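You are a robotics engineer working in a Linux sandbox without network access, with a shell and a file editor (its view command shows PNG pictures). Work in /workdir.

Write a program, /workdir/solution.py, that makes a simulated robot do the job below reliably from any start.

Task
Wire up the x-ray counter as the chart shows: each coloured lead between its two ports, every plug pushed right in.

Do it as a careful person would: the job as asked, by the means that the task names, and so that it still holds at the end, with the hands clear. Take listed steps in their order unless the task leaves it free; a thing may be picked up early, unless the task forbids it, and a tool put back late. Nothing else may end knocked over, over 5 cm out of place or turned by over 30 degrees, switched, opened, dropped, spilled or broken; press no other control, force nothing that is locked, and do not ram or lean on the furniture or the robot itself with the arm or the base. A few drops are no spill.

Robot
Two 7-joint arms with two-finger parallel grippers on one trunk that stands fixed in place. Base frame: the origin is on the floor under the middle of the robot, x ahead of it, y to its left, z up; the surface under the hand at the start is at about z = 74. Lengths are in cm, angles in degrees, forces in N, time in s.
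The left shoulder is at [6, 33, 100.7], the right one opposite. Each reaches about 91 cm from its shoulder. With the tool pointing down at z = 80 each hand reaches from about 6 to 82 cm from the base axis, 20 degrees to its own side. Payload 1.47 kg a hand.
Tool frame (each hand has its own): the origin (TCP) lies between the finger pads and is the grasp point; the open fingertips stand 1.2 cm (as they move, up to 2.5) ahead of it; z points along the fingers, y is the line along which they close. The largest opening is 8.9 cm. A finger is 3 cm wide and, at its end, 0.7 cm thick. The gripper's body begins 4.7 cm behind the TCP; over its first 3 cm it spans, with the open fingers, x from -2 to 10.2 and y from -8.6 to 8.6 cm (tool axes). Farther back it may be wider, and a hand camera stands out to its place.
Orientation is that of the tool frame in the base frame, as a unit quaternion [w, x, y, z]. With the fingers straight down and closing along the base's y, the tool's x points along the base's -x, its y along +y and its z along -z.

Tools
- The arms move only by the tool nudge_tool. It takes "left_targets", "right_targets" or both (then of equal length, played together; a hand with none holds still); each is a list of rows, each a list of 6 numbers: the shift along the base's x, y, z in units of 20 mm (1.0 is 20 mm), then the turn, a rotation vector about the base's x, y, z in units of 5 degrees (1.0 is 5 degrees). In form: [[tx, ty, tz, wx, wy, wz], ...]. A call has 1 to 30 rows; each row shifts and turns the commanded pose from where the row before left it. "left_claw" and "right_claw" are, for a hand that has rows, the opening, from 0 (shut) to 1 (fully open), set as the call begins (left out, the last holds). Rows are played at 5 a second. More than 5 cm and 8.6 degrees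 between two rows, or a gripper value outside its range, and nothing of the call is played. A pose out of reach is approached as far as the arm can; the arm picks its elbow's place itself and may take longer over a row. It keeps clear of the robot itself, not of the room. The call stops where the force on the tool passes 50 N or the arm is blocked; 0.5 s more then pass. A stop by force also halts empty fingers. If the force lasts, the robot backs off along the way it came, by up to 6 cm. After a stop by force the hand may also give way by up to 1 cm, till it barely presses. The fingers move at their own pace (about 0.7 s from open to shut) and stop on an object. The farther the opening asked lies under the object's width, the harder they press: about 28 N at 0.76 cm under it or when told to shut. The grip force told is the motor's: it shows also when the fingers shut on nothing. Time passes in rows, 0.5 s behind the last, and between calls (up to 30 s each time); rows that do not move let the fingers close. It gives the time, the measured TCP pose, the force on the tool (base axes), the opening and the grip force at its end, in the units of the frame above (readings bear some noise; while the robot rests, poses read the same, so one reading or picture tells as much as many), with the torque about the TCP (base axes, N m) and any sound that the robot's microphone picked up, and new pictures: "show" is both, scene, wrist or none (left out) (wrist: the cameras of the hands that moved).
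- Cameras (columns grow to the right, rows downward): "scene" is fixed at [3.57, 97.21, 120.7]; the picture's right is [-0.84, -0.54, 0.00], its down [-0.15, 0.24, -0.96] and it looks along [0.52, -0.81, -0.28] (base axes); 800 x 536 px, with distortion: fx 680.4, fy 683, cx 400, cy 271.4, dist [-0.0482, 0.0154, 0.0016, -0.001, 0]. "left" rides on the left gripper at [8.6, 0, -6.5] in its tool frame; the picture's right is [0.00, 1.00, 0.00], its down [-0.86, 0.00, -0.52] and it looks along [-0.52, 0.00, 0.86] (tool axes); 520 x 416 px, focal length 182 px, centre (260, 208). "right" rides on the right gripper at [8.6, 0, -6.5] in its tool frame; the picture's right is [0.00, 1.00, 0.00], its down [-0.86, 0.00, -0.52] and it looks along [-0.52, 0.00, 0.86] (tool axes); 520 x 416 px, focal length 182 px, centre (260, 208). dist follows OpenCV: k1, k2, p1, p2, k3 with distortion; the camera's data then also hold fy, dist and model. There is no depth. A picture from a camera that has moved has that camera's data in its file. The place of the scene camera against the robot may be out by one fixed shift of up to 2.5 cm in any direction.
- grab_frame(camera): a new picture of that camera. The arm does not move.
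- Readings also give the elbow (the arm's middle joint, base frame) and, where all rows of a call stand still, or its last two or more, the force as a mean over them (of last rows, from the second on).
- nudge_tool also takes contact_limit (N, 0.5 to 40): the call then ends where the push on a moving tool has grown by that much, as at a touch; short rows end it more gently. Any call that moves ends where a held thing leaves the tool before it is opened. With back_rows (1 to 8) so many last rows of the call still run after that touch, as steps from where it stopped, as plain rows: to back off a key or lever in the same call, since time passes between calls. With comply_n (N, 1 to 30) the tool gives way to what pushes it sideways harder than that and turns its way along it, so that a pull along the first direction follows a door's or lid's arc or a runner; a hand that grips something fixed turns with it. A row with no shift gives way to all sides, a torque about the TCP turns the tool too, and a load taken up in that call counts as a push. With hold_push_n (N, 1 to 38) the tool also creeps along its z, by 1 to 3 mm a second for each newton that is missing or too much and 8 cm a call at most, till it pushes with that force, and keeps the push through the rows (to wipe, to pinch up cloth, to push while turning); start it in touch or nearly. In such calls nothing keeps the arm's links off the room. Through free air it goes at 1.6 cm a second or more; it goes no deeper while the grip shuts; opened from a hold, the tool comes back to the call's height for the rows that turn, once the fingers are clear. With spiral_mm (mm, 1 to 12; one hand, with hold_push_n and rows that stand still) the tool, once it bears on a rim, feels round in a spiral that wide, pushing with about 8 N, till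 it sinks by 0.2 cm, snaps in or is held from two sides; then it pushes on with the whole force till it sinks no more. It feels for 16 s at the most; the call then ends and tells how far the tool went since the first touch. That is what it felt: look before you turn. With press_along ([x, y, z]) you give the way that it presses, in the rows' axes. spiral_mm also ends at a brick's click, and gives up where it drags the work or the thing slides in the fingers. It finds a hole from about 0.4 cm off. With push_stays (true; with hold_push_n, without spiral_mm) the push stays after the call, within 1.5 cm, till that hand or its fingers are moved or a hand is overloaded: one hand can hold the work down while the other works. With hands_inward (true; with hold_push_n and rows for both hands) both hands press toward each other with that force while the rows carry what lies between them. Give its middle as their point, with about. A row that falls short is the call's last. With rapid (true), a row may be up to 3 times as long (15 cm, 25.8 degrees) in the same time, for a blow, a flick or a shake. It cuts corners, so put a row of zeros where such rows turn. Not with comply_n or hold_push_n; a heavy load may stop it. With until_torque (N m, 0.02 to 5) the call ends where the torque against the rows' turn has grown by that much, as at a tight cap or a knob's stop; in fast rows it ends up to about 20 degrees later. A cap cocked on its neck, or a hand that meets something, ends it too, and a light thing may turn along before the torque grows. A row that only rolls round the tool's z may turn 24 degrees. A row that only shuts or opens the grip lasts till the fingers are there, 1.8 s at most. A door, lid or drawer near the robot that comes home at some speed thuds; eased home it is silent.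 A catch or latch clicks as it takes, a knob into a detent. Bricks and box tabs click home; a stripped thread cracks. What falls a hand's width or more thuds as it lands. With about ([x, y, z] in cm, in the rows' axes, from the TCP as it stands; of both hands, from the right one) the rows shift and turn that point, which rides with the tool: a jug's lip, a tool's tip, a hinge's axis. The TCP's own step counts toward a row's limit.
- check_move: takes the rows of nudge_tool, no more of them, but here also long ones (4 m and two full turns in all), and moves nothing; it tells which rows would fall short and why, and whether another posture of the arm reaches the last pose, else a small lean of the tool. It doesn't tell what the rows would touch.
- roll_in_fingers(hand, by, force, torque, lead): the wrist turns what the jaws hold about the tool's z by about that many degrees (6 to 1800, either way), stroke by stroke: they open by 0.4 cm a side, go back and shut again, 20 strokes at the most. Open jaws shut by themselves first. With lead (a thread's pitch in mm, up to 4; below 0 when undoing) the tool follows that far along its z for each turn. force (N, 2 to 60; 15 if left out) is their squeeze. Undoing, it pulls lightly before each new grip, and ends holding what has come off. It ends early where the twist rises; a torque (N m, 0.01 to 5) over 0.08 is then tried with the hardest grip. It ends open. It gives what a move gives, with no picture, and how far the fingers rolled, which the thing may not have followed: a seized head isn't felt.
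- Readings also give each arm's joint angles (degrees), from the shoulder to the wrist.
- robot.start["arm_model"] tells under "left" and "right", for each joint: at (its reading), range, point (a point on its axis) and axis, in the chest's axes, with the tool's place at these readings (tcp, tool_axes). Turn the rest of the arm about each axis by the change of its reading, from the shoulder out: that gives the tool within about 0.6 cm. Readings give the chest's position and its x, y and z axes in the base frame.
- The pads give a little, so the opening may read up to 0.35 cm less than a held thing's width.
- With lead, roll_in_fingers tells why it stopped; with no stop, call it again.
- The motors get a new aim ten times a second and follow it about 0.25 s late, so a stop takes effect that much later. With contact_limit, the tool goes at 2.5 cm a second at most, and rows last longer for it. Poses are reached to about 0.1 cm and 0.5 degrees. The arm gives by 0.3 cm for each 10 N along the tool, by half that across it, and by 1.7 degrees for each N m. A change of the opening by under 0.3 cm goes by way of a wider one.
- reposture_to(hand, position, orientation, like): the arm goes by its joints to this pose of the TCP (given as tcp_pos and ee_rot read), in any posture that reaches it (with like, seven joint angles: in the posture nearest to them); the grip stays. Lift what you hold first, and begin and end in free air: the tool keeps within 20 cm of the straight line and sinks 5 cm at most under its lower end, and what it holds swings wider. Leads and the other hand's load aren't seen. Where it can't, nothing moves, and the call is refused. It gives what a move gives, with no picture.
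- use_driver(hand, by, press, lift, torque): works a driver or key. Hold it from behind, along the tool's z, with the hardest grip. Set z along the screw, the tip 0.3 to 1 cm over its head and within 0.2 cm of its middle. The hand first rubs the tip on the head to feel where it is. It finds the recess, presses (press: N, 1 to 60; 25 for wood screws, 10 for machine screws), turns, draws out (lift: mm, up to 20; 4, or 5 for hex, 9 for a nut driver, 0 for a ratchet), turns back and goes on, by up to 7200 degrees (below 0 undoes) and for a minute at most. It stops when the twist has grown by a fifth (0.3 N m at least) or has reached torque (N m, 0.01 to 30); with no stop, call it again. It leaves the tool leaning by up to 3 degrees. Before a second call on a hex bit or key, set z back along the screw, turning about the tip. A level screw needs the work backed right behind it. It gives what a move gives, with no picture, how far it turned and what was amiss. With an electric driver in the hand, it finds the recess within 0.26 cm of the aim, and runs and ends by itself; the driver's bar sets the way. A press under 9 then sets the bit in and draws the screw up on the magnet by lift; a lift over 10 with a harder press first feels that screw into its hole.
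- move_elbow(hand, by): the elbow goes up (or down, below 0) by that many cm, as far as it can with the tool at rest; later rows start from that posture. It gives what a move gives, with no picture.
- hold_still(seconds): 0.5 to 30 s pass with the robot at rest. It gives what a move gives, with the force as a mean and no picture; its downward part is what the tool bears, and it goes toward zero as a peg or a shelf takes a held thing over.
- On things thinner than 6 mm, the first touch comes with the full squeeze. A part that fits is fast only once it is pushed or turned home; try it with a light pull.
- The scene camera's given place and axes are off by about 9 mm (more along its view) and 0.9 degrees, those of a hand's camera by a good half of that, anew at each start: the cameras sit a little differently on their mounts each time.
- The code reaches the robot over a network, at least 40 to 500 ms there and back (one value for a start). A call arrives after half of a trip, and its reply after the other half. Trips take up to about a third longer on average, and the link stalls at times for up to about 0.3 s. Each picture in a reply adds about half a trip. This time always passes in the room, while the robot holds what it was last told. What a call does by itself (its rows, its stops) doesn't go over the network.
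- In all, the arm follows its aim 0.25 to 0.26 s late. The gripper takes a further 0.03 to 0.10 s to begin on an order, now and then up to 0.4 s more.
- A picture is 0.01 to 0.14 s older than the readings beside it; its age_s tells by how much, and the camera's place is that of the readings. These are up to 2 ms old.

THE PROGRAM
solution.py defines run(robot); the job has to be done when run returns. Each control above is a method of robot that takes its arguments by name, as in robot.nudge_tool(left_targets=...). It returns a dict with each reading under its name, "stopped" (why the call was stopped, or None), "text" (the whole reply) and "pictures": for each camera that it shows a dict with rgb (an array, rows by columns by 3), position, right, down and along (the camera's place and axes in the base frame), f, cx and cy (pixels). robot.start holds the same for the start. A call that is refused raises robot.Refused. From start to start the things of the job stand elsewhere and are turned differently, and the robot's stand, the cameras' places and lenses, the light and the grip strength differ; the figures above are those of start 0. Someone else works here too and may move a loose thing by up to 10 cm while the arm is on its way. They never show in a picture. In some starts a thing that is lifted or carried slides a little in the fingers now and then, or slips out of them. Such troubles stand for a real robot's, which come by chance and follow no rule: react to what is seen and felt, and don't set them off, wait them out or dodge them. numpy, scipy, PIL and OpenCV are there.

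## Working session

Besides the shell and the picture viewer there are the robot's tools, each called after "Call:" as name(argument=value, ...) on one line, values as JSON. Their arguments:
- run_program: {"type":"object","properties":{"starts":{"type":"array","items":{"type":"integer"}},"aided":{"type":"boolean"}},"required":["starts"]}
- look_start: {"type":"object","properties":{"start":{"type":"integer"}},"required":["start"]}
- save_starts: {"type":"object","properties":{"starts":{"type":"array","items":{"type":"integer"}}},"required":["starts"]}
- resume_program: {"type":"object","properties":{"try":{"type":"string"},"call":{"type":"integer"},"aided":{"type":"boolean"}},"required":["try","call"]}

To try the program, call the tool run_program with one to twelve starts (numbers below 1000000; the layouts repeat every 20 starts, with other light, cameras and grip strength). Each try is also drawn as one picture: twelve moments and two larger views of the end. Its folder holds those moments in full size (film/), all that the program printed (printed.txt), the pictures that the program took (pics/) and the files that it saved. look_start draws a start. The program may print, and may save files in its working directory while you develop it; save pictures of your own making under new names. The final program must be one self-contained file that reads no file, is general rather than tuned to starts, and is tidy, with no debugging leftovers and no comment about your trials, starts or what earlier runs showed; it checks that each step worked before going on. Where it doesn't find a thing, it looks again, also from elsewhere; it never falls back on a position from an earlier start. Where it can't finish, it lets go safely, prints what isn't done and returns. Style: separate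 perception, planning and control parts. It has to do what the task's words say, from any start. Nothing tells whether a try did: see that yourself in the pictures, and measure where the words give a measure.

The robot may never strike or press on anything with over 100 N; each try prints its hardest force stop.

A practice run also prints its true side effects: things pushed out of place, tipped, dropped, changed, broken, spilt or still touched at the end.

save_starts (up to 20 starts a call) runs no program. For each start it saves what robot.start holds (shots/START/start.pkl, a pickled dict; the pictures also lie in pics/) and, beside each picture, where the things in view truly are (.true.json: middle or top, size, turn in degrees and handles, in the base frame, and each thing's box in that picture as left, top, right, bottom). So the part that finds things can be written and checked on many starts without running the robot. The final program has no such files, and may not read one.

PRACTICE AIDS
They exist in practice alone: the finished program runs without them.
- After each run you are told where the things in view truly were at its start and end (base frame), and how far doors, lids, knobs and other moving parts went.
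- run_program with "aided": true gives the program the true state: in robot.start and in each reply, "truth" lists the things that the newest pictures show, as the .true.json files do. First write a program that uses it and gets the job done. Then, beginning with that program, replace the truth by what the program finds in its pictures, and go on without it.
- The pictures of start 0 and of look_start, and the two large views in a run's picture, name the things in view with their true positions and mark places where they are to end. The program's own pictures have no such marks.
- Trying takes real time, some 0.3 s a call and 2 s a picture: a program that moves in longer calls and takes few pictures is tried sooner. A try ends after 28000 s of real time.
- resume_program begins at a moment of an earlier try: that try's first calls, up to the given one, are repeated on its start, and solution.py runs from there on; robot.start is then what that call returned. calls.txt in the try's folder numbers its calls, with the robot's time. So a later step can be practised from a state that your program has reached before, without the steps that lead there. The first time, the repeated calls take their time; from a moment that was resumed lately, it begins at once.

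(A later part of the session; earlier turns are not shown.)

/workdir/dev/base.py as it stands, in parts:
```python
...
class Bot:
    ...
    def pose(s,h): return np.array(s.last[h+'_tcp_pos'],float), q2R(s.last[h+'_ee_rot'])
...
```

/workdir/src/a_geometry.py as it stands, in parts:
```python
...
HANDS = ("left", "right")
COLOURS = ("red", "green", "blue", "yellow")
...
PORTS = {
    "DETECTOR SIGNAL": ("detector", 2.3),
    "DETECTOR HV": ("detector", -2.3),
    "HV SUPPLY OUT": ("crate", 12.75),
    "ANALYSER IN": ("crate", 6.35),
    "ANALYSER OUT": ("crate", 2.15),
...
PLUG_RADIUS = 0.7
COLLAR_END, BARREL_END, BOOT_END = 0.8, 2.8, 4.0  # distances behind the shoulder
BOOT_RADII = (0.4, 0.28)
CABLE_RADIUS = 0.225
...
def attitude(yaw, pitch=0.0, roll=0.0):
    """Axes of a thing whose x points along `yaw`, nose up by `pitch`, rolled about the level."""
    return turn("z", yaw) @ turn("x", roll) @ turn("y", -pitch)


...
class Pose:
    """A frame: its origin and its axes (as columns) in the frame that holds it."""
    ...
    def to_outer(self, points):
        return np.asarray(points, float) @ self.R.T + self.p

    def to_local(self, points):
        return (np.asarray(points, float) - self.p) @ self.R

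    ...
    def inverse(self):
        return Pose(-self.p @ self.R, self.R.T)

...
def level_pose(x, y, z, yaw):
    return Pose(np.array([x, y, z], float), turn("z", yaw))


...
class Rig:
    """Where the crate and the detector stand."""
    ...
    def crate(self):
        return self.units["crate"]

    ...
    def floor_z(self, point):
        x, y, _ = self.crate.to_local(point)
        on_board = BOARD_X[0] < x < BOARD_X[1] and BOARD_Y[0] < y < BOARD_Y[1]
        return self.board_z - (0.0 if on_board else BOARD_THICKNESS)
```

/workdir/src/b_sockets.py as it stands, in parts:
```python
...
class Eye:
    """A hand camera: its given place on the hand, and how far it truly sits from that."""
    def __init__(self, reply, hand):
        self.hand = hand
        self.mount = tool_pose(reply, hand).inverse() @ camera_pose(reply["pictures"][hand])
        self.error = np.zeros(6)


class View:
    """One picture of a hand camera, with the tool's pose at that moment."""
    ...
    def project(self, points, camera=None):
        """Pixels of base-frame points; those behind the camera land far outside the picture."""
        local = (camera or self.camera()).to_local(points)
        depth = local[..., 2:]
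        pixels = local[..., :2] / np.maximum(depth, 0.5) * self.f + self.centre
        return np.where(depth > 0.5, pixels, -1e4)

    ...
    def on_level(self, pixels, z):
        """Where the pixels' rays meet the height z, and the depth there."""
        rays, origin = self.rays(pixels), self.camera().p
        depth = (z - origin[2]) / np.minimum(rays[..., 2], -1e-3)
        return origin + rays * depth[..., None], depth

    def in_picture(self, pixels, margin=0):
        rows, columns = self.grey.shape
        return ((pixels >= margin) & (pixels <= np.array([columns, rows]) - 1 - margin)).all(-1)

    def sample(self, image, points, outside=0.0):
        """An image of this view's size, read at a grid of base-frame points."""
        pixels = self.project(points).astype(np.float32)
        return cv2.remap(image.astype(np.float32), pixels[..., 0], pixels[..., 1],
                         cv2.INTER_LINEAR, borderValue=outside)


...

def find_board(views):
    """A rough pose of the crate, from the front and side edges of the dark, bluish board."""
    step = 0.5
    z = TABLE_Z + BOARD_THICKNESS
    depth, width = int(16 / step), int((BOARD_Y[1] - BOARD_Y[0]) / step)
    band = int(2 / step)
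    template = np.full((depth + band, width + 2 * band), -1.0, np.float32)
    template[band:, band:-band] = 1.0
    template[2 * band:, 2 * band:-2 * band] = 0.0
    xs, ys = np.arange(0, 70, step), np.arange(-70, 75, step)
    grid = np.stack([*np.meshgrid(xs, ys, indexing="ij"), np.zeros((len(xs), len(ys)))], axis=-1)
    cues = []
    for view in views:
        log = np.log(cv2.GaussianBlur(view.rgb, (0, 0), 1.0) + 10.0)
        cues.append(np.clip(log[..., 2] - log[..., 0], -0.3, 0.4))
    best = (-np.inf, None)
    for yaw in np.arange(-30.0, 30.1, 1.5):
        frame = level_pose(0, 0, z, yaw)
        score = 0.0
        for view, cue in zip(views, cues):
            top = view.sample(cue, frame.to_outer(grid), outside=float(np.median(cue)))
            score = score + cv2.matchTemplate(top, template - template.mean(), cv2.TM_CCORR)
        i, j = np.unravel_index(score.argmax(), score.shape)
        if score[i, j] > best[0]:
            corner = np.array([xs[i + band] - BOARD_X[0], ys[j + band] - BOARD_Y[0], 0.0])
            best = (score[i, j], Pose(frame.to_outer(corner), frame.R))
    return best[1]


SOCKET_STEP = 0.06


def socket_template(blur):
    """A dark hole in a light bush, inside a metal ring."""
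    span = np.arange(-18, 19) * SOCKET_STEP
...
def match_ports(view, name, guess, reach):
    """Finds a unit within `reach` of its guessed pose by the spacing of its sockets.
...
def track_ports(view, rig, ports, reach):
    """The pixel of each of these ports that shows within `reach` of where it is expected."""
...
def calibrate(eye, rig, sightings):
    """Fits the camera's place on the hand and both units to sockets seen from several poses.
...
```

```bash
cd /workdir; python - <<'E'
s=open('src/b_sockets.py').read()
a=s.index('def find_board'); b=s.index('SOCKET_STEP = 0.06')
new='''def find_board(views):
    """A rough pose of the crate, from the front and side edges of the dark, bluish board."""
    step = 0.5
    depth, width = int(15 / step), int((BOARD_Y[1] - BOARD_Y[0]) / step)
    xs, ys = np.arange(0, 70, step), np.arange(-70, 75, step)
    grid = np.stack([*np.meshgrid(xs, ys, indexing="ij"), np.zeros((len(xs), len(ys)))], axis=-1)
    logs = [np.log(cv2.GaussianBlur(view.rgb, (0, 0), 1.0) + 10.0) for view in views]

    def edge(top, axis, sign):
        """From 0 to 1: how clearly the picture turns bluer and darker along this way."""
        change = sign * (np.roll(top, -2, axis) - np.roll(top, 2, axis))
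        return np.clip(np.minimum((change[..., 2] - change[..., 0]) / 0.1, -change[..., 1] / 0.25), 0, 1)

    def along(edges, length, axis):
        return ndimage.uniform_filter1d(edges, length, axis, mode="constant", origin=-(length // 2))

    best = (-np.inf, None)
    for yaw in np.arange(-30.0, 30.1, 1.5):
        frame = level_pose(0, 0, TABLE_Z + BOARD_THICKNESS, yaw)
        score = 0.0
        for view, log in zip(views, logs):
            top = view.sample(log, frame.to_outer(grid), outside=(np.nan,) * 3)
            front, right, left = (np.nan_to_num(edge(top, *way)) for way in ((0, 1), (1, 1), (1, -1)))
            score = score + (3 * along(front, width, 1)[:, :-width] + along(right, depth, 0)[:, :-width]
                             + along(left, depth, 0)[:, width:])
        score = ndimage.gaussian_filter(score, 1.5)
        i, j = np.unravel_index(score.argmax(), score.shape)
        if score[i, j] > best[0]:
            corner = np.array([xs[i] - BOARD_X[0], ys[j] - BOARD_Y[0], 0.0])
            best = (score[i, j], Pose(frame.to_outer(corner), frame.R))
    return best[1]


'''
open('src/b_sockets.py','w').write(s[:a]+new+s[b:])
E
python tmp/t_sock.py | grep -v '^    '
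```

```text
0 [-0.37 -0.75  0.  ] 1.5000000000000002 1.0 1.13
1 [-0.3 -0.5  0. ] 0.0 0.0 1.28
2 [0. 1. 0.] 0.0 0.0 1.33
3 [-0.5  0.   0. ] 0.0 0.0 1.07
4 [0. 0. 0.] 0.0 0.0 1.2
5 [0. 0. 0.] 0.0 0.0 1.08
6 [-0.5 -0.5  0. ] 0.0 0.0 1.16
7 [-0.2   0.75  0.  ] 3.0000000000000004 3.0 1.04
8 [-0.3  -0.06  0.  ] 1.5000000000000002 2.0 1.16
9 [ 0.  -0.9  0. ] 0.0 1.0 1.43
10 [0.5 0.  0. ] 0.0 0.0 1.16
11 [-0.3 -0.8  0. ] 0.0 0.0 1.25
12 [ 0.  -0.5  0. ] 0.0 0.0 1.18
13 [0. 0. 0.] 0.0 0.0 1.17
14 [ 0.1 -0.5  0. ] 0.0 1.0 1.04
15 [ 0.  -0.5  0. ] 0.0 0.0 1.06
16 [-0.5  0.   0. ] 0.0 0.0 1.16
17 [0.  0.5 0. ] 0.0 0.0 1.27
18 [0. 0. 0.] 0.0 0.0 1.07
19 [-0.5  0.   0. ] 0.0 0.0 1.12
2 left [9, 9, 7, 8] 0.06 [-0.24 -0.29  0.17  0.22 -0.07 -0.72] [-0.05  0.05  0.03] -0.0 [-0.01 29.96  0.  ] -0.22 0.78
2 right [9, 9, 7, 7] 0.04 [-0.8   0.45  0.45  0.49 -0.16 -0.46] [-0.03 -0.01  0.01] -0.08 [-0.   29.96  0.  ] 0.02 0.61
4 left [9, 9, 7, 8] 0.04 [-0.32  0.15 -0.16 -0.21 -0.1  -0.66] [-0.07  0.01  0.01] -0.1 [-0.01 30.    0.  ] 0.0 0.54
4 right [9, 9, 7, 7] 0.04 [ 0.32 -0.14 -0.89  0.08  0.18  0.16] [-0.02  0.02 -0.04] -0.09 [ 0.02 30.02  0.  ] -0.06 0.76
13 left [9, 9, 7, 8] 0.05 [ 0.25 -0.22  0.41  0.06 -0.06  0.34] [-0.04  0.05 -0.  ] -0.0 [-0.02 30.02  0.  ] 0.07 0.83
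13 right [9, 9, 7, 7] 0.06 [-0.28 -0.07 -0.13  0.36 -0.05 -0.5 ] [-0.06  0.06  0.03] 0.12 [-0.   29.98  0.  ] 0.31 0.62
18 left [9, 9, 7, 8] 0.04 [ 0.38 -0.09 -0.38  0.63 -0.29 -0.12] [-0.05  0.01 -0.  ] -0.11 [-0.02 29.97  0.  ] -0.06 0.53
18 right [9, 9, 7, 7] 0.05 [-0.11 -0.32  0.84 -0.09  0.31  0.03] [-0.01  0.03  0.  ] 0.05 [-0.   29.95  0.  ] 0.32 0.58
```

```bash
cd /workdir; cat > tmp/q3.py <<'E'
import pickle,sys,json,numpy as np,cv2
import colorsys
# colour statistics of cables, board, crate in all starts
rows=[]
for s in range(20):
    d=pickle.load(open(f'shots/{s}/start.pkl','rb'))
    for h in ['left','right']:
        p=d['pictures'][h]; T=json.load(open(f'shots/{s}/pics/000_{h}.true.json'))['things']
        im=p['rgb'].astype(float); L=np.log(im+8)
        cr=[t for t in T if t['name']=='module crate'][0]
        def px(P):
            q=(np.array(P)-p['position'])@np.array([p['right'],p['down'],p['along']]).T
            return np.round(q[:2]/q[2]*p['f']+[p['cx'],p['cy']]).astype(int)
        def ch(c): return np.round([c[0]-c[1],c[2]-c[1]],2)
        out=[]
        u,v=px(np.array(cr['centre'])+[-9,-0,-8]); bd=np.median(L[v-1:v+2,u-20:u+20].reshape(-1,3),0); out.append(ch(bd))
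        u,v=px(np.array(cr['centre'])+[-4.5,0,8]); out.append(ch(np.median(L[v-1:v+2,u-40:u+40].reshape(-1,3),0)-bd))
        for c,k in [('red',[1,-.5,-.5]),('green',[-.7,1,-.3]),('blue',[-1,0,1]),('yellow',[.5,.5,-1])]:
            t=[t for t in T if t['name']==c+' plug']; t=min(t,key=lambda t:abs(t['box'][0]-260))
            b=t['box']; R=L[max(b[1]-3,0):b[3]+4,max(b[0]-3,0):b[2]+4].reshape(-1,3); out.append(ch(R[np.argsort(R@k)[-8:]].mean(0)-bd))
        print(s,h[0],*out)
E
python tmp/q3.py
```

```text
0 l [-0.06  0.04] [-0.07  0.05] [ 1.11 -0.14] [-0.83 -0.63] [-0.33  0.53] [ 0.26 -1.24]
0 r [-0.07  0.04] [-0.08  0.05] [ 1.04 -0.17] [-0.92 -0.64] [-0.37  0.53] [ 0.25 -1.36]
1 l [-0.01  0.05] [-0.06  0.06] [ 1.04 -0.13] [-0.75 -0.59] [-0.33  0.52] [ 0.24 -1.14]
1 r [-0.02  0.04] [-0.07  0.06] [ 1.01 -0.15] [-0.79 -0.6 ] [-0.33  0.52] [ 0.25 -1.24]
2 l [ 0.01 -0.03] [-0.07  0.06] [ 1.56 -0.24] [-1.55 -1.36] [-0.44  0.59] [ 0.29 -1.55]
2 r [ 0.03 -0.03] [-0.05  0.05] [ 1.03 -0.16] [-0.81 -0.61] [-0.37  0.54] [ 0.26 -1.37]
3 l [-0.05  0.02] [-0.07  0.08] [ 1.13 -0.14] [-0.82 -0.61] [-0.36  0.55] [ 0.25 -1.22]
3 r [ 0.   -0.01] [-0.08  0.05] [ 1.09 -0.18] [-0.94 -0.7 ] [-0.39  0.55] [ 0.25 -1.44]
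4 l [-0.04  0.08] [-0.08  0.05] [ 1.02 -0.12] [-0.79 -0.6 ] [-0.35  0.51] [ 0.24 -1.22]
4 r [-0.04  0.06] [-0.08  0.07] [ 1.04 -0.13] [-0.87 -0.6 ] [-0.47  0.6 ] [ 0.24 -1.25]
5 l [-0.02  0.07] [-0.08  0.05] [ 0.93 -0.11] [-0.66 -0.55] [-0.35  0.52] [ 0.24 -1.22]
5 r [-0.03  0.08] [-0.07  0.04] [ 1.02 -0.14] [-0.81 -0.61] [-0.33  0.51] [ 0.24 -1.21]
6 l [-0.09  0.1 ] [-0.06  0.06] [ 1.14 -0.11] [-0.87 -0.6 ] [-0.37  0.56] [ 0.26 -1.25]
6 r [-0.05  0.1 ] [-0.07  0.04] [ 1.08 -0.15] [-0.88 -0.63] [-0.39  0.55] [ 0.26 -1.37]
7 l [-0.03  0.07] [-0.07  0.06] [ 1.05 -0.12] [-0.76 -0.61] [-0.33  0.55] [ 0.26 -1.16]
7 r [-0.07  0.1 ] [-0.06  0.05] [ 1.09 -0.15] [-0.86 -0.63] [-0.4   0.54] [ 0.27 -1.36]
8 l [-0.01 -0.01] [-0.08  0.06] [ 1.41 -0.2 ] [-1.3 -1. ] [-0.41  0.6 ] [ 0.24 -1.52]
8 r [-0.02  0.03] [-0.07  0.05] [ 1.08 -0.19] [-0.86 -0.62] [-0.39  0.55] [ 0.24 -1.42]
9 l [-0.09  0.1 ] [-0.1   0.06] [ 0.9 -0.1] [-0.73 -0.53] [-0.31  0.51] [ 0.23 -1.03]
9 r [-0.07  0.07] [-0.07  0.07] [ 0.99 -0.14] [-0.8  -0.58] [-0.35  0.52] [ 0.26 -1.25]
10 l [0.02 0.06] [-0.08  0.05] [ 1.26 -0.17] [-0.95 -0.7 ] [-0.38  0.55] [ 0.26 -1.2 ]
10 r [0.04 0.  ] [-0.07  0.06] [ 1.   -0.15] [-0.83 -0.62] [-0.33  0.54] [ 0.26 -1.29]
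11 l [-0.03  0.04] [-0.08  0.07] [ 1.05 -0.15] [-0.77 -0.59] [-0.34  0.52] [ 0.23 -1.09]
11 r [-0.06  0.09] [-0.07  0.07] [ 1.02 -0.14] [-0.82 -0.59] [-0.35  0.55] [ 0.25 -1.31]
12 l [-0.02  0.05] [-0.07  0.05] [ 0.97 -0.13] [-0.73 -0.6 ] [-0.3  0.5] [ 0.24 -1.07]
12 r [-0.01  0.06] [-0.05  0.05] [ 1.03 -0.17] [-0.84 -0.62] [-0.4   0.57] [ 0.26 -1.37]
13 l [-0.04  0.03] [-0.09  0.06] [ 0.93 -0.12] [-0.69 -0.56] [-0.32  0.52] [ 0.24 -1.14]
13 r [-0.05  0.  ] [-0.05  0.07] [ 1.08 -0.15] [-0.79 -0.59] [-0.35  0.55] [ 0.26 -1.27]
14 l [-0.06  0.07] [-0.08  0.05] [ 1.1  -0.13] [-0.87 -0.63] [-0.34  0.54] [ 0.26 -1.21]
14 r [-0.09  0.08] [-0.06  0.05] [ 1.1  -0.15] [-0.95 -0.66] [-0.44  0.58] [ 0.26 -1.43]
15 l [ 0.05 -0.03] [-0.07  0.06] [ 1.26 -0.29] [-1.25 -1.1 ] [-0.37  0.58] [ 0.23 -1.7 ]
15 r [ 0.02 -0.01] [-0.06  0.06] [ 1.02 -0.16] [-0.83 -0.62] [-0.32  0.53] [ 0.24 -1.3 ]
16 l [ 0.01 -0.02] [-0.08  0.07] [ 0.81 -0.1 ] [-0.5  -0.45] [-0.21  0.47] [ 0.22 -0.86]
16 r [-0.05  0.01] [-0.08  0.05] [ 0.98 -0.16] [-0.79 -0.59] [-0.32  0.52] [ 0.25 -1.23]
17 l [-0.06  0.05] [-0.07  0.05] [ 1.05 -0.13] [-0.79 -0.6 ] [-0.31  0.54] [ 0.25 -1.12]
17 r [0.   0.01] [-0.08  0.05] [ 1.03 -0.16] [-0.83 -0.61] [-0.36  0.54] [ 0.23 -1.32]
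18 l [-0.08  0.08] [-0.07  0.06] [ 1.05 -0.11] [-0.81 -0.61] [-0.34  0.53] [ 0.25 -1.15]Traceback (most recent call last):
  File "/workdir/tmp/q3.py", line 19, in <module>
    t=[t for t in T if t['name']==c+' plug']; t=min(t,key=lambda t:abs(t['box'][0]-260))
                                                ~~~^^^^^^^^^^^^^^^^^^^^^^^^^^^^^^^^^^^^^
  File "/workdir/tmp/q3.py", line 19, in <lambda>
    t=[t for t in T if t['name']==c+' plug']; t=min(t,key=lambda t:abs(t['box'][0]-260))
                                                                       ~^^^^^^^
KeyError: 'box'
```

```bash
cd /workdir; cat >> src/a_geometry.py <<'E'


FINGER_TIP, FINGER_HALF_WIDTH, FINGER_THICKNESS = 2.5, 1.55, 0.7
FULL_OPENING = 8.87


def corners(xs, ys, zs):
    return np.array(list(itertools.product(xs, ys, zs)), float)


def finger_parts(opening):
    """Convex pieces of the two fingers in the tool's frame, each given by its corners."""
    inner = opening / 2
    knuckle = min(5.15 + inner, 8.6)
    tip = FINGER_TIP - 1.3 * max(0.0, (opening - 3.0) / (FULL_OPENING - 3.0)) ** 2
    width = (-FINGER_HALF_WIDTH, FINGER_HALF_WIDTH)
    one = [corners(width, (inner, inner + FINGER_THICKNESS), (tip - 4.0, tip)),
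           corners(width, (inner + FINGER_THICKNESS, inner + 1.3), (tip - 4.0, tip - 1.2)),
           np.vstack([corners((-0.9, 0.9), (inner + 0.5, inner + 2.4), (tip - 2.8,)),
                      corners((-0.9, 0.9), (1.0, knuckle), (-4.7,))])]
    return one + [part * [1, -1, 1] for part in one]


def body_parts():
    """Convex pieces of the gripper's body, its camera and the wrist, in the tool's frame."""
    ring = np.radians(np.arange(0, 360, 30))
    wrist = np.array([(6.0 * np.cos(a), 6.0 * np.sin(a), z) for a in ring for z in (-15.0, -24.0)])
    camera = [(x, y, z) for x, z in ((9.9, -6.7), (11.1, -8.7), (8.6, -10.2), (7.5, -8.2))
              for y in (-1.4, 1.4)]
    return [corners((-2.3, 2.3), (-5.1, 5.1), (-4.7, -8.0)),
            np.vstack([corners((-2.3, 2.3), (-5.1, 5.1), (-8.0,)),
                       corners((-3.4, 3.4), (-5.1, 5.1), (-14.0,))]),
            corners((-5.5, -3.3), (-1.7, 1.7), (-8.1, -11.8)), np.array(camera), wrist]
E
cat > src/c_plugs.py <<'E'


# ----------------------------------------------------------------------------------------------
# Perception: plugs
# ----------------------------------------------------------------------------------------------

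# Typical (log red/green, log blue/green) of each lead, counted from that of the board.
CHROMA = {"red": (1.1, -0.15), "green": (-0.8, -0.62), "blue": (-0.33, 0.55), "yellow": (0.25, -1.3)}
BARREL_MIDDLE = (COLLAR_END + BARREL_END) / 2
RING = np.stack([np.cos(np.radians(np.arange(0, 360, 15))), np.sin(np.radians(np.arange(0, 360, 15)))], 1)
NORMALS = np.stack([np.cos(np.radians(np.arange(0, 360, 10))), np.sin(np.radians(np.arange(0, 360, 10)))])


def chroma(rgb):
    log = np.log(cv2.GaussianBlur(rgb, (0, 0), 0.6) + 6.0)
    return np.stack([log[..., 0] - log[..., 1], log[..., 2] - log[..., 1]], axis=-1)


def board_chroma(view, crate):
    x, y = np.meshgrid(np.arange(-18, -3, 0.5), np.arange(-10, 25, 0.5))
    samples = view.sample(chroma(view.rgb), crate.to_outer(np.stack([x, y, 0 * x], -1)), (np.nan,) * 2)
    return np.nanmedian(samples.reshape(-1, 2), axis=0)


def colour_strengths(tint):
    """For each lead colour: about 1 where the tint is that colour, 0 where it is grey or another."""
    ways = np.array([CHROMA[colour] for colour in COLOURS], np.float32)
    lengths = np.linalg.norm(ways, axis=1)
    along = tint @ (ways / lengths[:, None]).T
    nearest = along.argmax(axis=-1)
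    return {colour: np.where(nearest == k, along[..., k] / lengths[k], 0.0).astype(np.float32)
            for k, colour in enumerate(COLOURS)}


class ColourView(View):
    """A view that also knows which pixels show a lead and which show the hand's own fingers."""

    def __init__(self, eye, reply):
        super().__init__(eye, reply)
        self.strength = colour_strengths(chroma(self.rgb) - eye.neutral)
        self.hand = np.zeros(self.grey.shape, np.uint8)
        for part in finger_parts(self.opening) + body_parts()[:1]:
            pixels = np.clip(self.project(self.tool.to_outer(part)), -2000, 2000)
            if (pixels > -2000).all():
                cv2.fillConvexPoly(self.hand, cv2.convexHull(np.round(pixels).astype(np.int32)), 1)

    def leads(self, colours=COLOURS):
        return np.any([self.strength[colour] > 0.55 for colour in colours], axis=0)


def hull_distance(pixels, outline):
    """Signed distance of pixels from the convex hull of the outline's points."""
    way = outline[len(outline) // 2:].mean(axis=0) - outline[:len(outline) // 2].mean(axis=0)
    angle = np.arctan2(way[1], way[0])
    normals = np.array([[np.cos(angle), -np.sin(angle)], [np.sin(angle), np.cos(angle)]]) @ NORMALS
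    return (pixels @ normals - (outline @ normals).max(axis=0)).max(axis=1)


def cone_distance(view, camera, plug, pixels, front, rear):
    """Pixel distance from the outline of a piece of a plug; its ends are (setback, radius)."""
    points = np.vstack([np.c_[np.full(len(RING), -setback), radius * RING]
                        for setback, radius in (front, rear)])
    return hull_distance(pixels, view.project(plug.to_outer(points), camera))


class Silhouette:
    """The coloured pixels round a plug in one view, to be compared with those of a plug's pose."""

    def __init__(self, view, colour, plug, whole=False):
        self.view, self.camera = view, view.camera()
        middle = plug.to_outer([-BARREL_MIDDLE, 0, 0])
        centre = view.project(middle)
        self.scale = view.f / max(self.camera.to_local(middle)[2], 3.0)
        reach = int(2.5 * self.scale)
        offsets = np.stack(np.meshgrid(*[np.arange(-reach, reach + 1, 1 + reach // 45)] * 2), -1).reshape(-1, 2)
        pixels = np.round(centre).astype(int) + offsets[np.linalg.norm(offsets, axis=1) <= reach]
        pixels = pixels[view.in_picture(pixels)]
        others = ndimage.binary_dilation(view.leads([c for c in COLOURS if c != colour]))
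        pixels = pixels[~(others | (view.hand > 0))[pixels[:, 1], pixels[:, 0]]]
        if not whole and len(pixels):
            cable = cone_distance(view, self.camera, plug, pixels, (BOOT_END + 0.9, 0.6), (BOOT_END + 3, 1.2))
            pixels = pixels[(cable > 0) & (self.distance(plug, pixels) < 0.45 * self.scale)]
        self.pixels = pixels.astype(float)
        strength = view.strength[colour][pixels[:, 1], pixels[:, 0]]
        full = np.median(strength[strength > 0.5]) if (strength > 0.5).any() else 1.0
        self.seen = np.clip((strength / full - 0.2) / 0.6, 0, 1)

    def distance(self, plug, pixels):
        def piece(front, rear):
            return cone_distance(self.view, self.camera, plug, pixels, front, rear)

        distance = np.min([piece((COLLAR_END, PLUG_RADIUS), (BARREL_END, PLUG_RADIUS)),
                           piece((BARREL_END, BOOT_RADII[0]), (BOOT_END, BOOT_RADII[1])),
                           piece((BOOT_END, CABLE_RADIUS), (BOOT_END + 2.5, CABLE_RADIUS))], axis=0)
        if plug.to_local(self.camera.p)[0] > -COLLAR_END:
            distance = np.maximum(distance, -piece((0.0, 0.62), (COLLAR_END, 0.62)))
        return distance

    def misses(self, plug, swell=0.0):
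        if not len(self.pixels):
            return np.zeros(0)
        return 0.5 - 0.5 * np.tanh(self.distance(plug, self.pixels) - swell) - self.seen

    def agreement(self, plug):
        """Overlap over union of the seen and the expected outline; 0 if too little is in view."""
        expected = self.misses(plug) + self.seen
        if expected.sum() < 1.2 * self.scale ** 2:
            return 0.0
        return float(np.minimum(expected, self.seen).sum() / np.maximum(expected, self.seen).sum())


def plug_at(middle, yaw, pitch=0.0):
    axes = attitude(yaw, pitch)
    return Pose(np.asarray(middle, float) + BARREL_MIDDLE * axes[:, 0], axes)


def barrel_middle(plug):
    return plug.to_outer([-BARREL_MIDDLE, 0.0, 0.0])


def fit_outline(views, colour, build, first, sigmas, rounds=2):
    """Fits the values from which `build` makes a plug's pose, each held near `first` by its sigma.

    Returns the pose and its agreement with each view.
    """
    first, sigmas = np.r_[first, 0.0], np.r_[sigmas, 0.5]
    values = first
    for _ in range(rounds):
        shapes = [Silhouette(view, colour, build(values)) for view in views]

        def cost(v):
            return np.concatenate([*(shape.misses(build(v), v[-1]) for shape in shapes),
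                                   0.5 * (v - first) / sigmas])

        values = least_squares(cost, values, loss="soft_l1", f_scale=0.5, x_scale=np.minimum(sigmas, 5),
                               max_nfev=15, ftol=1e-4).x
    return build(values), [shape.agreement(build(values)) for shape in shapes]


def fit_plug(views, colour, guess, flat):
    """A plug's pose from its outline: lying flat at the guess's height, or freely in space."""
    middle = barrel_middle(guess)
    if flat:
        return fit_outline(views, colour, lambda v: plug_at([v[0], v[1], middle[2]], v[2]),
                           [*middle[:2], guess.yaw], [2.0, 2.0, 30.0])
    return fit_outline(views, colour, lambda v: plug_at(v[:3], v[3], v[4]),
                       [*middle, guess.yaw, guess.pitch], [2.0, 2.0, 1.0, 30.0, 10.0])


def find_loose_plugs(view, rig, colour, seated):
    """Poses and agreements of the plugs of this colour that lie in view, the best first.

    `seated` lists the ports in which this colour is plugged.
    """
    mask = (view.strength[colour] > 0.55) & (view.hand == 0)
    for port in seated:
        rim = rig.port(port).to_outer(corners((0.0, -3.2), (-0.9, 0.9), (-0.9, 0.9)))
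        hull = cv2.convexHull(np.round(np.clip(view.project(rim), -2000, 2000)).astype(np.int32))
        mask &= cv2.fillConvexPoly(np.zeros_like(view.hand), hull, 1) == 0
    mask = ndimage.binary_fill_holes(ndimage.binary_closing(mask)) & (mask | small_gaps(mask))
    rows, columns = np.indices(mask.shape)
    places, depth = view.on_level(np.stack([columns, rows], axis=-1), rig.board_z + PLUG_RADIUS)
    local = rig.crate.to_local(places)
    in_reach = (local[..., 0] > -30) & (local[..., 0] < 8) & (local[..., 1] > -42) & (local[..., 1] < 66)
    radius = ndimage.distance_transform_edt(mask) * depth / view.f
    labels, count = ndimage.label((radius > 0.42) & in_reach & (depth < 60))
    found = []
    for label in range(1, count + 1):
        blob = (labels == label) & (radius > 0.85 * radius[labels == label].max())
        if not 0.5 < radius[blob].max() < 1.5:
            continue
        pixel = [columns[blob].mean(), rows[blob].mean()]
        middle = view.on_level(pixel, rig.floor_z(places[blob].mean(axis=0)) + PLUG_RADIUS)[0]
        shape = Silhouette(view, colour, plug_at(middle, 0.0), whole=True)
        yaws = np.arange(0.0, 360.0, 15.0)
        yaw = yaws[np.argmax([shape.agreement(plug_at(middle, yaw)) for yaw in yaws])]
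        fits = [fit_plug([view], colour, plug_at(middle, yaw + flip), flat=True)[0] for flip in (0, 180)]
        plug = max(fits, key=shape.agreement)
        if shape.agreement(plug) > 0.5 and all(
                np.linalg.norm(barrel_middle(plug) - barrel_middle(other)) > 1.0 for other, _ in found):
            found.append((plug, shape.agreement(plug)))
    return sorted(found, key=lambda item: -item[1])


def small_gaps(mask):
    """The pinholes that highlights leave in a mask."""
    labels, _ = ndimage.label(~mask)
    return (np.bincount(labels.ravel()) < 25)[labels] & ~mask
E
sed -i 's/    mask = ndimage.binary_fill_holes(ndimage.binary_closing(mask)) & (mask | small_gaps(mask))/    mask |= small_gaps(mask)/' src/c_plugs.py
sed -i 's/        self.error = np.zeros(6)/        self.error = np.zeros(6)\n        self.neutral = np.zeros(2)/' src/b_sockets.py
cat > tmp/lib.py <<'E'
import pickle,sys,json,time,glob,os
for _n in ['a_geometry','b_sockets','c_plugs','d_plan','e_control']:
    if os.path.exists(f'/workdir/src/{_n}.py'): exec(compile(open(f'/workdir/src/{_n}.py').read(),f'/workdir/src/{_n}.py','exec'))
np.set_printoptions(precision=2,suppress=True,linewidth=200)
def load(p): return pickle.load(open(p,'rb'))
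def draw_plug(im,view,plug,z=1,col=(255,255,255)):
    for f,r in [((COLLAR_END,.7),(BARREL_END,.7)),((BARREL_END,.4),(BOOT_END,.28))]:
        pts=np.vstack([np.c_[np.full(len(RING),-s),rad*RING] for s,rad in (f,r)])
        px=np.clip((view.project(plug.to_outer(pts))+.5)*z-.5,-3000,3000)
        cv2.polylines(im,[cv2.convexHull(np.round(px*16).astype(np.int32))],True,col,1,cv2.LINE_AA,4)
def bgr(view,z=1): return cv2.resize(view.rgb[:,:,::-1].astype(np.uint8),None,fx=z,fy=z,interpolation=cv2.INTER_CUBIC)
def sheet(ims,cols,name='tmp/a.png'):
    ims=list(ims)
    while len(ims)%cols: ims.append(ims[0]*0)
    cv2.imwrite(name,np.vstack([np.hstack(ims[i:i+cols]) for i in range(0,len(ims),cols)]))
def calib007(s,h):
    d=load(f'shots/{s}/start.pkl'); eye=Eye(d,h); g=find_board([View(Eye(d,h),d) for h in HANDS])
    V=[View(eye,load(f'runs/007_start{s}/{h}{i}.pkl')) for i in range(4)]
    m=match_ports(V[0],'crate',g,4); m2=match_ports(V[0],'detector',m[0]@level_pose(0,30,0,0),4)
    rig=Rig({'crate':m[0],'detector':m2[0]}); S=[(V[0],{**m[1],**m2[1]})]
    for v in V[1:]:
        S.append((v,track_ports(v,rig,PORTS,1.2))); rig,e=calibrate(eye,rig,S)
    eye.neutral=board_chroma(V[0],rig.crate)
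    return eye,rig
E
cat > tmp/t_plug.py <<'E'
exec(open('tmp/lib.py').read())
ims=[]
for s in [2,4,13,18]:
  for h in HANDS:
    eye,rig=calib007(s,h)
    V={i:ColourView(eye,load(f'runs/007_start{s}/{h}{i}.pkl')) for i in [0,4,5,6]}
    for i in V:
        v=V[i]; im=bgr(v); t=time.time(); out=[]
        for c in COLOURS:
            for p,a in find_loose_plugs(v,rig,c,[]):
                draw_plug(im,v,p); l=rig.crate.inverse()@p; out.append(f'{c[0]}({l.p[0]:.2f},{l.p[1]:.2f},{l.yaw:.0f},{a:.2f})')
                if c=='yellow' and i==4: y=p
        cs,_=cv2.findContours(v.hand,cv2.RETR_LIST,cv2.CHAIN_APPROX_SIMPLE); cv2.drawContours(im,cs,-1,(255,0,255),1)
        print(s,h,i,round(time.time()-t,1),*out)
        if s in (2,18): ims.append(im)
    for vs in ([4],[5],[4,5],[4,6],[0,4,5]):
        t=time.time();p,a=fit_plug([V[i] for i in vs],'yellow',y,False); l=rig.crate.inverse()@p
        print('     free',vs,l.p,round(l.yaw,1),round(l.pitch,1),np.array(a),round(time.time()-t,1))
sheet(ims,4)
E
python tmp/t_plug.py
```

```text
2 left 0 3.6 r(-9.71,-5.77,-89,0.89) r(-9.71,37.78,89,0.89) b(-6.00,-16.76,-89,0.88) b(-6.03,22.78,89,0.86) y(-13.42,25.79,89,0.91) y(-13.40,-13.77,-89,0.87)
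2 left 4 1.2 r(-9.82,37.70,91,0.88) b(-6.09,22.73,90,0.89) y(-13.48,25.73,90,0.90)
2 left 5 1.7 b(-6.09,22.77,89,0.86) y(-13.50,25.74,90,0.87)
2 left 6 1.5 b(-6.11,22.75,89,0.85) y(-13.48,25.67,89,0.78)
     free [4] [-13.59  25.8   -0.16] 90.6 -4.8 [0.91] 0.2
     free [5] [-13.55  27.34  -0.32] 89.8 11.1 [0.89] 0.2
     free [4, 5] [-13.5   25.77   0.61] 90.0 -1.3 [0.89 0.88] 0.3
     free [4, 6] [-13.51  25.72   0.51] 90.4 -5.9 [0.89 0.86] 0.4
     free [0, 4, 5] [-13.46  25.72   0.66] 89.6 -2.7 [0.9  0.89 0.87] 0.3
2 right 0 3.3 r(-9.72,-5.74,-89,0.87) g(-17.13,-22.24,-90,0.89) b(-6.03,-16.69,-90,0.89) b(-6.10,22.66,90,0.87) y(-13.45,25.70,90,0.89) y(-13.41,-13.75,-89,0.85)
2 right 4 1.9 r(-9.76,-5.75,-90,0.89) g(-17.15,-22.22,-90,0.84) b(-6.05,-16.69,-89,0.87) y(-13.47,-13.74,-90,0.85)
2 right 5 1.9 r(-9.77,-5.78,-90,0.89) b(-6.07,-16.66,-89,0.85) y(-13.45,-13.71,-90,0.83)
2 right 6 2.9 r(-9.72,-5.81,-89,0.90) b(-6.06,-16.70,-89,0.83) y(-13.43,-13.70,-90,0.83)
     free [4] [-13.57 -13.87  -0.41] -91.0 -7.3 [0.89] 0.2
     free [5] [-13.39 -15.03  -0.27] -90.1 8.6 [0.94] 0.2
     free [4, 5] [-13.46 -13.74   0.53] -90.0 -4.3 [0.84 0.85] 0.4
     free [4, 6] [-13.44 -13.72   0.53] -89.7 -5.8 [0.84 0.88] 0.4
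     free [0, 4, 5] [-13.43 -13.75   0.59] -89.5 -2.6 [0.86 0.84 0.84] 0.5
4 left 0 3.1 r(-9.77,-5.74,-90,0.90) r(-9.80,37.75,89,0.90) b(-6.10,22.76,89,0.88) b(-6.04,-16.70,-89,0.87) y(-13.49,25.77,90,0.90) y(-13.44,-13.75,-89,0.87)
4 left 4 1.3 r(-9.83,37.73,90,0.89) b(-6.13,22.78,90,0.90) y(-13.52,25.76,90,0.89)
4 left 5 1.9 b(-6.09,22.73,90,0.86) y(-13.49,25.70,90,0.85)
4 left 6 2.0 b(-6.10,22.70,90,0.86) y(-13.45,25.64,89,0.76)
     free [4] [-13.59  25.75   0.2 ] 91.3 -6.5 [0.9] 0.1
     free [5] [-13.55  27.33  -0.42] 89.9 12.6 [0.89] 0.2
     free [4, 5] [-13.5   25.75   0.51] 90.5 -5.2 [0.89 0.85] 0.3
     free [4, 6] [-13.48  25.75   0.49] 90.0 -5.5 [0.89 0.84] 0.4
     free [0, 4, 5] [-13.49  25.78   0.6 ] 90.1 -1.2 [0.91 0.89 0.85] 0.4
4 right 0 3.3 r(-9.74,-5.73,-89,0.88) g(-17.15,-22.28,-90,0.90) b(-6.01,-16.73,-89,0.88) b(-6.06,22.77,90,0.87) y(-13.45,25.80,90,0.90) y(-13.43,-13.76,-89,0.89)
4 right 4 1.7 r(-9.76,-5.83,-90,0.89) g(-17.10,-22.37,-90,0.86) b(-6.05,-16.77,-90,0.87) y(-13.46,-13.77,-90,0.87)
4 right 5 2.0 r(-9.74,-5.87,-90,0.90) b(-6.03,-16.80,-89,0.85) y(-13.44,-13.81,-90,0.86)
4 right 6 2.0 r(-9.73,-5.90,-90,0.91) b(-6.02,-16.84,-90,0.80) y(-13.45,-13.79,-90,0.84)
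     free [4] [-13.5  -13.82   0.3 ] -90.7 -2.9 [0.88] 0.1
     free [5] [-13.45 -15.19  -0.25] -89.6 8.4 [0.93] 0.3
     free [4, 5] [-13.44 -13.77   0.66] -90.1 -2.2 [0.86 0.87] 0.3
     free [4, 6] [-13.46 -13.75   0.58] -90.5 -5.4 [0.86 0.88] 0.3
     free [0, 4, 5] [-13.44 -13.78   0.7 ] -89.8 0.4 [0.88 0.87 0.86] 0.4
13 left 0 3.3 r(-9.78,-5.73,-89,0.90) r(-9.80,37.79,89,0.89) b(-6.07,22.74,89,0.87) b(-6.03,-16.72,-89,0.87) y(-13.50,25.79,90,0.89) y(-13.43,-13.76,-89,0.85)
13 left 4 1.3 r(-9.83,37.76,91,0.88) b(-6.11,22.72,90,0.90) y(-13.51,25.70,90,0.90)
13 left 5 1.4 b(-6.10,22.74,89,0.87) y(-13.51,25.71,90,0.87)
13 left 6 1.3 b(-6.10,22.74,90,0.86) y(-13.50,25.69,90,0.84)
     free [4] [-13.61  25.79  -0.19] 90.8 -3.5 [0.93] 0.2
     free [5] [-13.51  27.11  -0.14] 90.4 14.4 [0.93] 0.2
     free [4, 5] [-13.51  25.72   0.62] 90.2 -1.8 [0.9  0.88] 0.3
     free [4, 6] [-13.5   25.71   0.58] 90.2 -3.4 [0.9  0.87] 0.3
     free [0, 4, 5] [-13.5   25.77   0.63] 89.9 -0.4 [0.9  0.89 0.88] 0.3
13 right 0 3.2 r(-9.73,-5.77,-89,0.88) g(-17.12,-22.27,-90,0.89) b(-6.03,-16.72,-89,0.87) b(-6.07,22.74,90,0.87) y(-13.43,25.78,89,0.90) y(-13.40,-13.76,-89,0.88)
13 right 4 1.3 r(-9.74,-5.81,-90,0.88) g(-17.12,-22.32,-90,0.87) b(-6.02,-16.80,-90,0.86) y(-13.45,-13.79,-90,0.86)
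13 right 5 1.5 r(-9.72,-5.83,-90,0.90) b(-6.01,-16.75,-89,0.85) y(-13.43,-13.79,-90,0.84)
13 right 6 2.2 r(-9.71,-5.84,-90,0.91) b(-6.02,-16.78,-90,0.81) y(-13.44,-13.71,-90,0.82)
     free [4] [-13.56 -13.99  -0.4 ] -90.8 -4.6 [0.9] 0.1
     free [5] [-13.4  -15.09  -0.16] -90.1 9.8 [0.93] 0.2
     free [4, 5] [-13.44 -13.77   0.57] -90.4 -4.7 [0.86 0.87] 0.4
     free [4, 6] [-13.45 -13.77   0.5 ] -90.4 -6.1 [0.86 0.89] 0.3
     free [0, 4, 5] [-13.43 -13.79   0.66] -89.9 -0.3 [0.87 0.86 0.85] 0.3
18 left 0 2.9 r(-9.74,37.75,89,0.89) r(-9.73,-5.76,-89,0.88) g(-17.38,40.38,94,0.86) b(-6.06,22.72,89,0.87) b(-6.00,-16.76,-89,0.87) y(-13.45,25.77,90,0.90) y(-13.42,-13.78,-89,0.86)
18 left 4 1.4 r(-9.85,37.74,90,0.88) b(-6.13,22.75,90,0.89) y(-13.51,25.73,90,0.90)
18 left 5 1.6 b(-6.13,22.77,90,0.86) y(-13.53,25.75,90,0.86)
18 left 6 1.8 b(-6.10,22.80,90,0.85) y(-13.51,25.73,90,0.82)
     free [4] [-13.56  25.75   0.25] 90.6 -5.4 [0.91] 0.2
     free [5] [-13.47  27.46  -0.4 ] 91.0 14.4 [0.9] 0.2
     free [4, 5] [-13.52  25.74   0.61] 90.0 -2.6 [0.9  0.87] 0.3
     free [4, 6] [-13.52  25.73   0.54] 90.1 -5.5 [0.89 0.86] 0.4
     free [0, 4, 5] [-13.49  25.72   0.66] 89.6 -2.7 [0.9  0.9  0.86] 0.2
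18 right 0 3.5 r(-9.75,-5.75,-90,0.88) g(-17.13,-22.22,-90,0.90) b(-6.03,-16.71,-89,0.88) b(-6.06,22.71,89,0.86) y(-13.44,25.71,89,0.90) y(-13.43,-13.73,-89,0.88)
18 right 4 1.9 r(-9.77,-5.79,-90,0.88) g(-17.17,-22.26,-91,0.86) b(-6.07,-16.75,-90,0.86) y(-13.45,-13.78,-90,0.86)
18 right 5 1.9 r(-9.79,-5.82,-90,0.89) b(-6.07,-16.76,-89,0.85) y(-13.48,-13.77,-90,0.85)
18 right 6 2.9 r(-9.78,-5.80,-89,0.90) b(-6.09,-16.69,-90,0.80) y(-13.47,-13.60,-90,0.79)
     free [4] [-13.6  -13.99  -0.57] -90.6 -5.9 [0.91] 0.2
     free [5] [-13.46 -15.1   -0.14] -89.8 10.4 [0.94] 0.2
     free [4, 5] [-13.47 -13.8    0.59] -90.0 -2.2 [0.86 0.87] 0.3
     free [4, 6] [-13.48 -13.77   0.43] -90.4 -6.2 [0.86 0.89] 0.3
     free [0, 4, 5] [-13.45 -13.76   0.64] -89.6 -1.6 [0.87 0.86 0.86] 0.3
```

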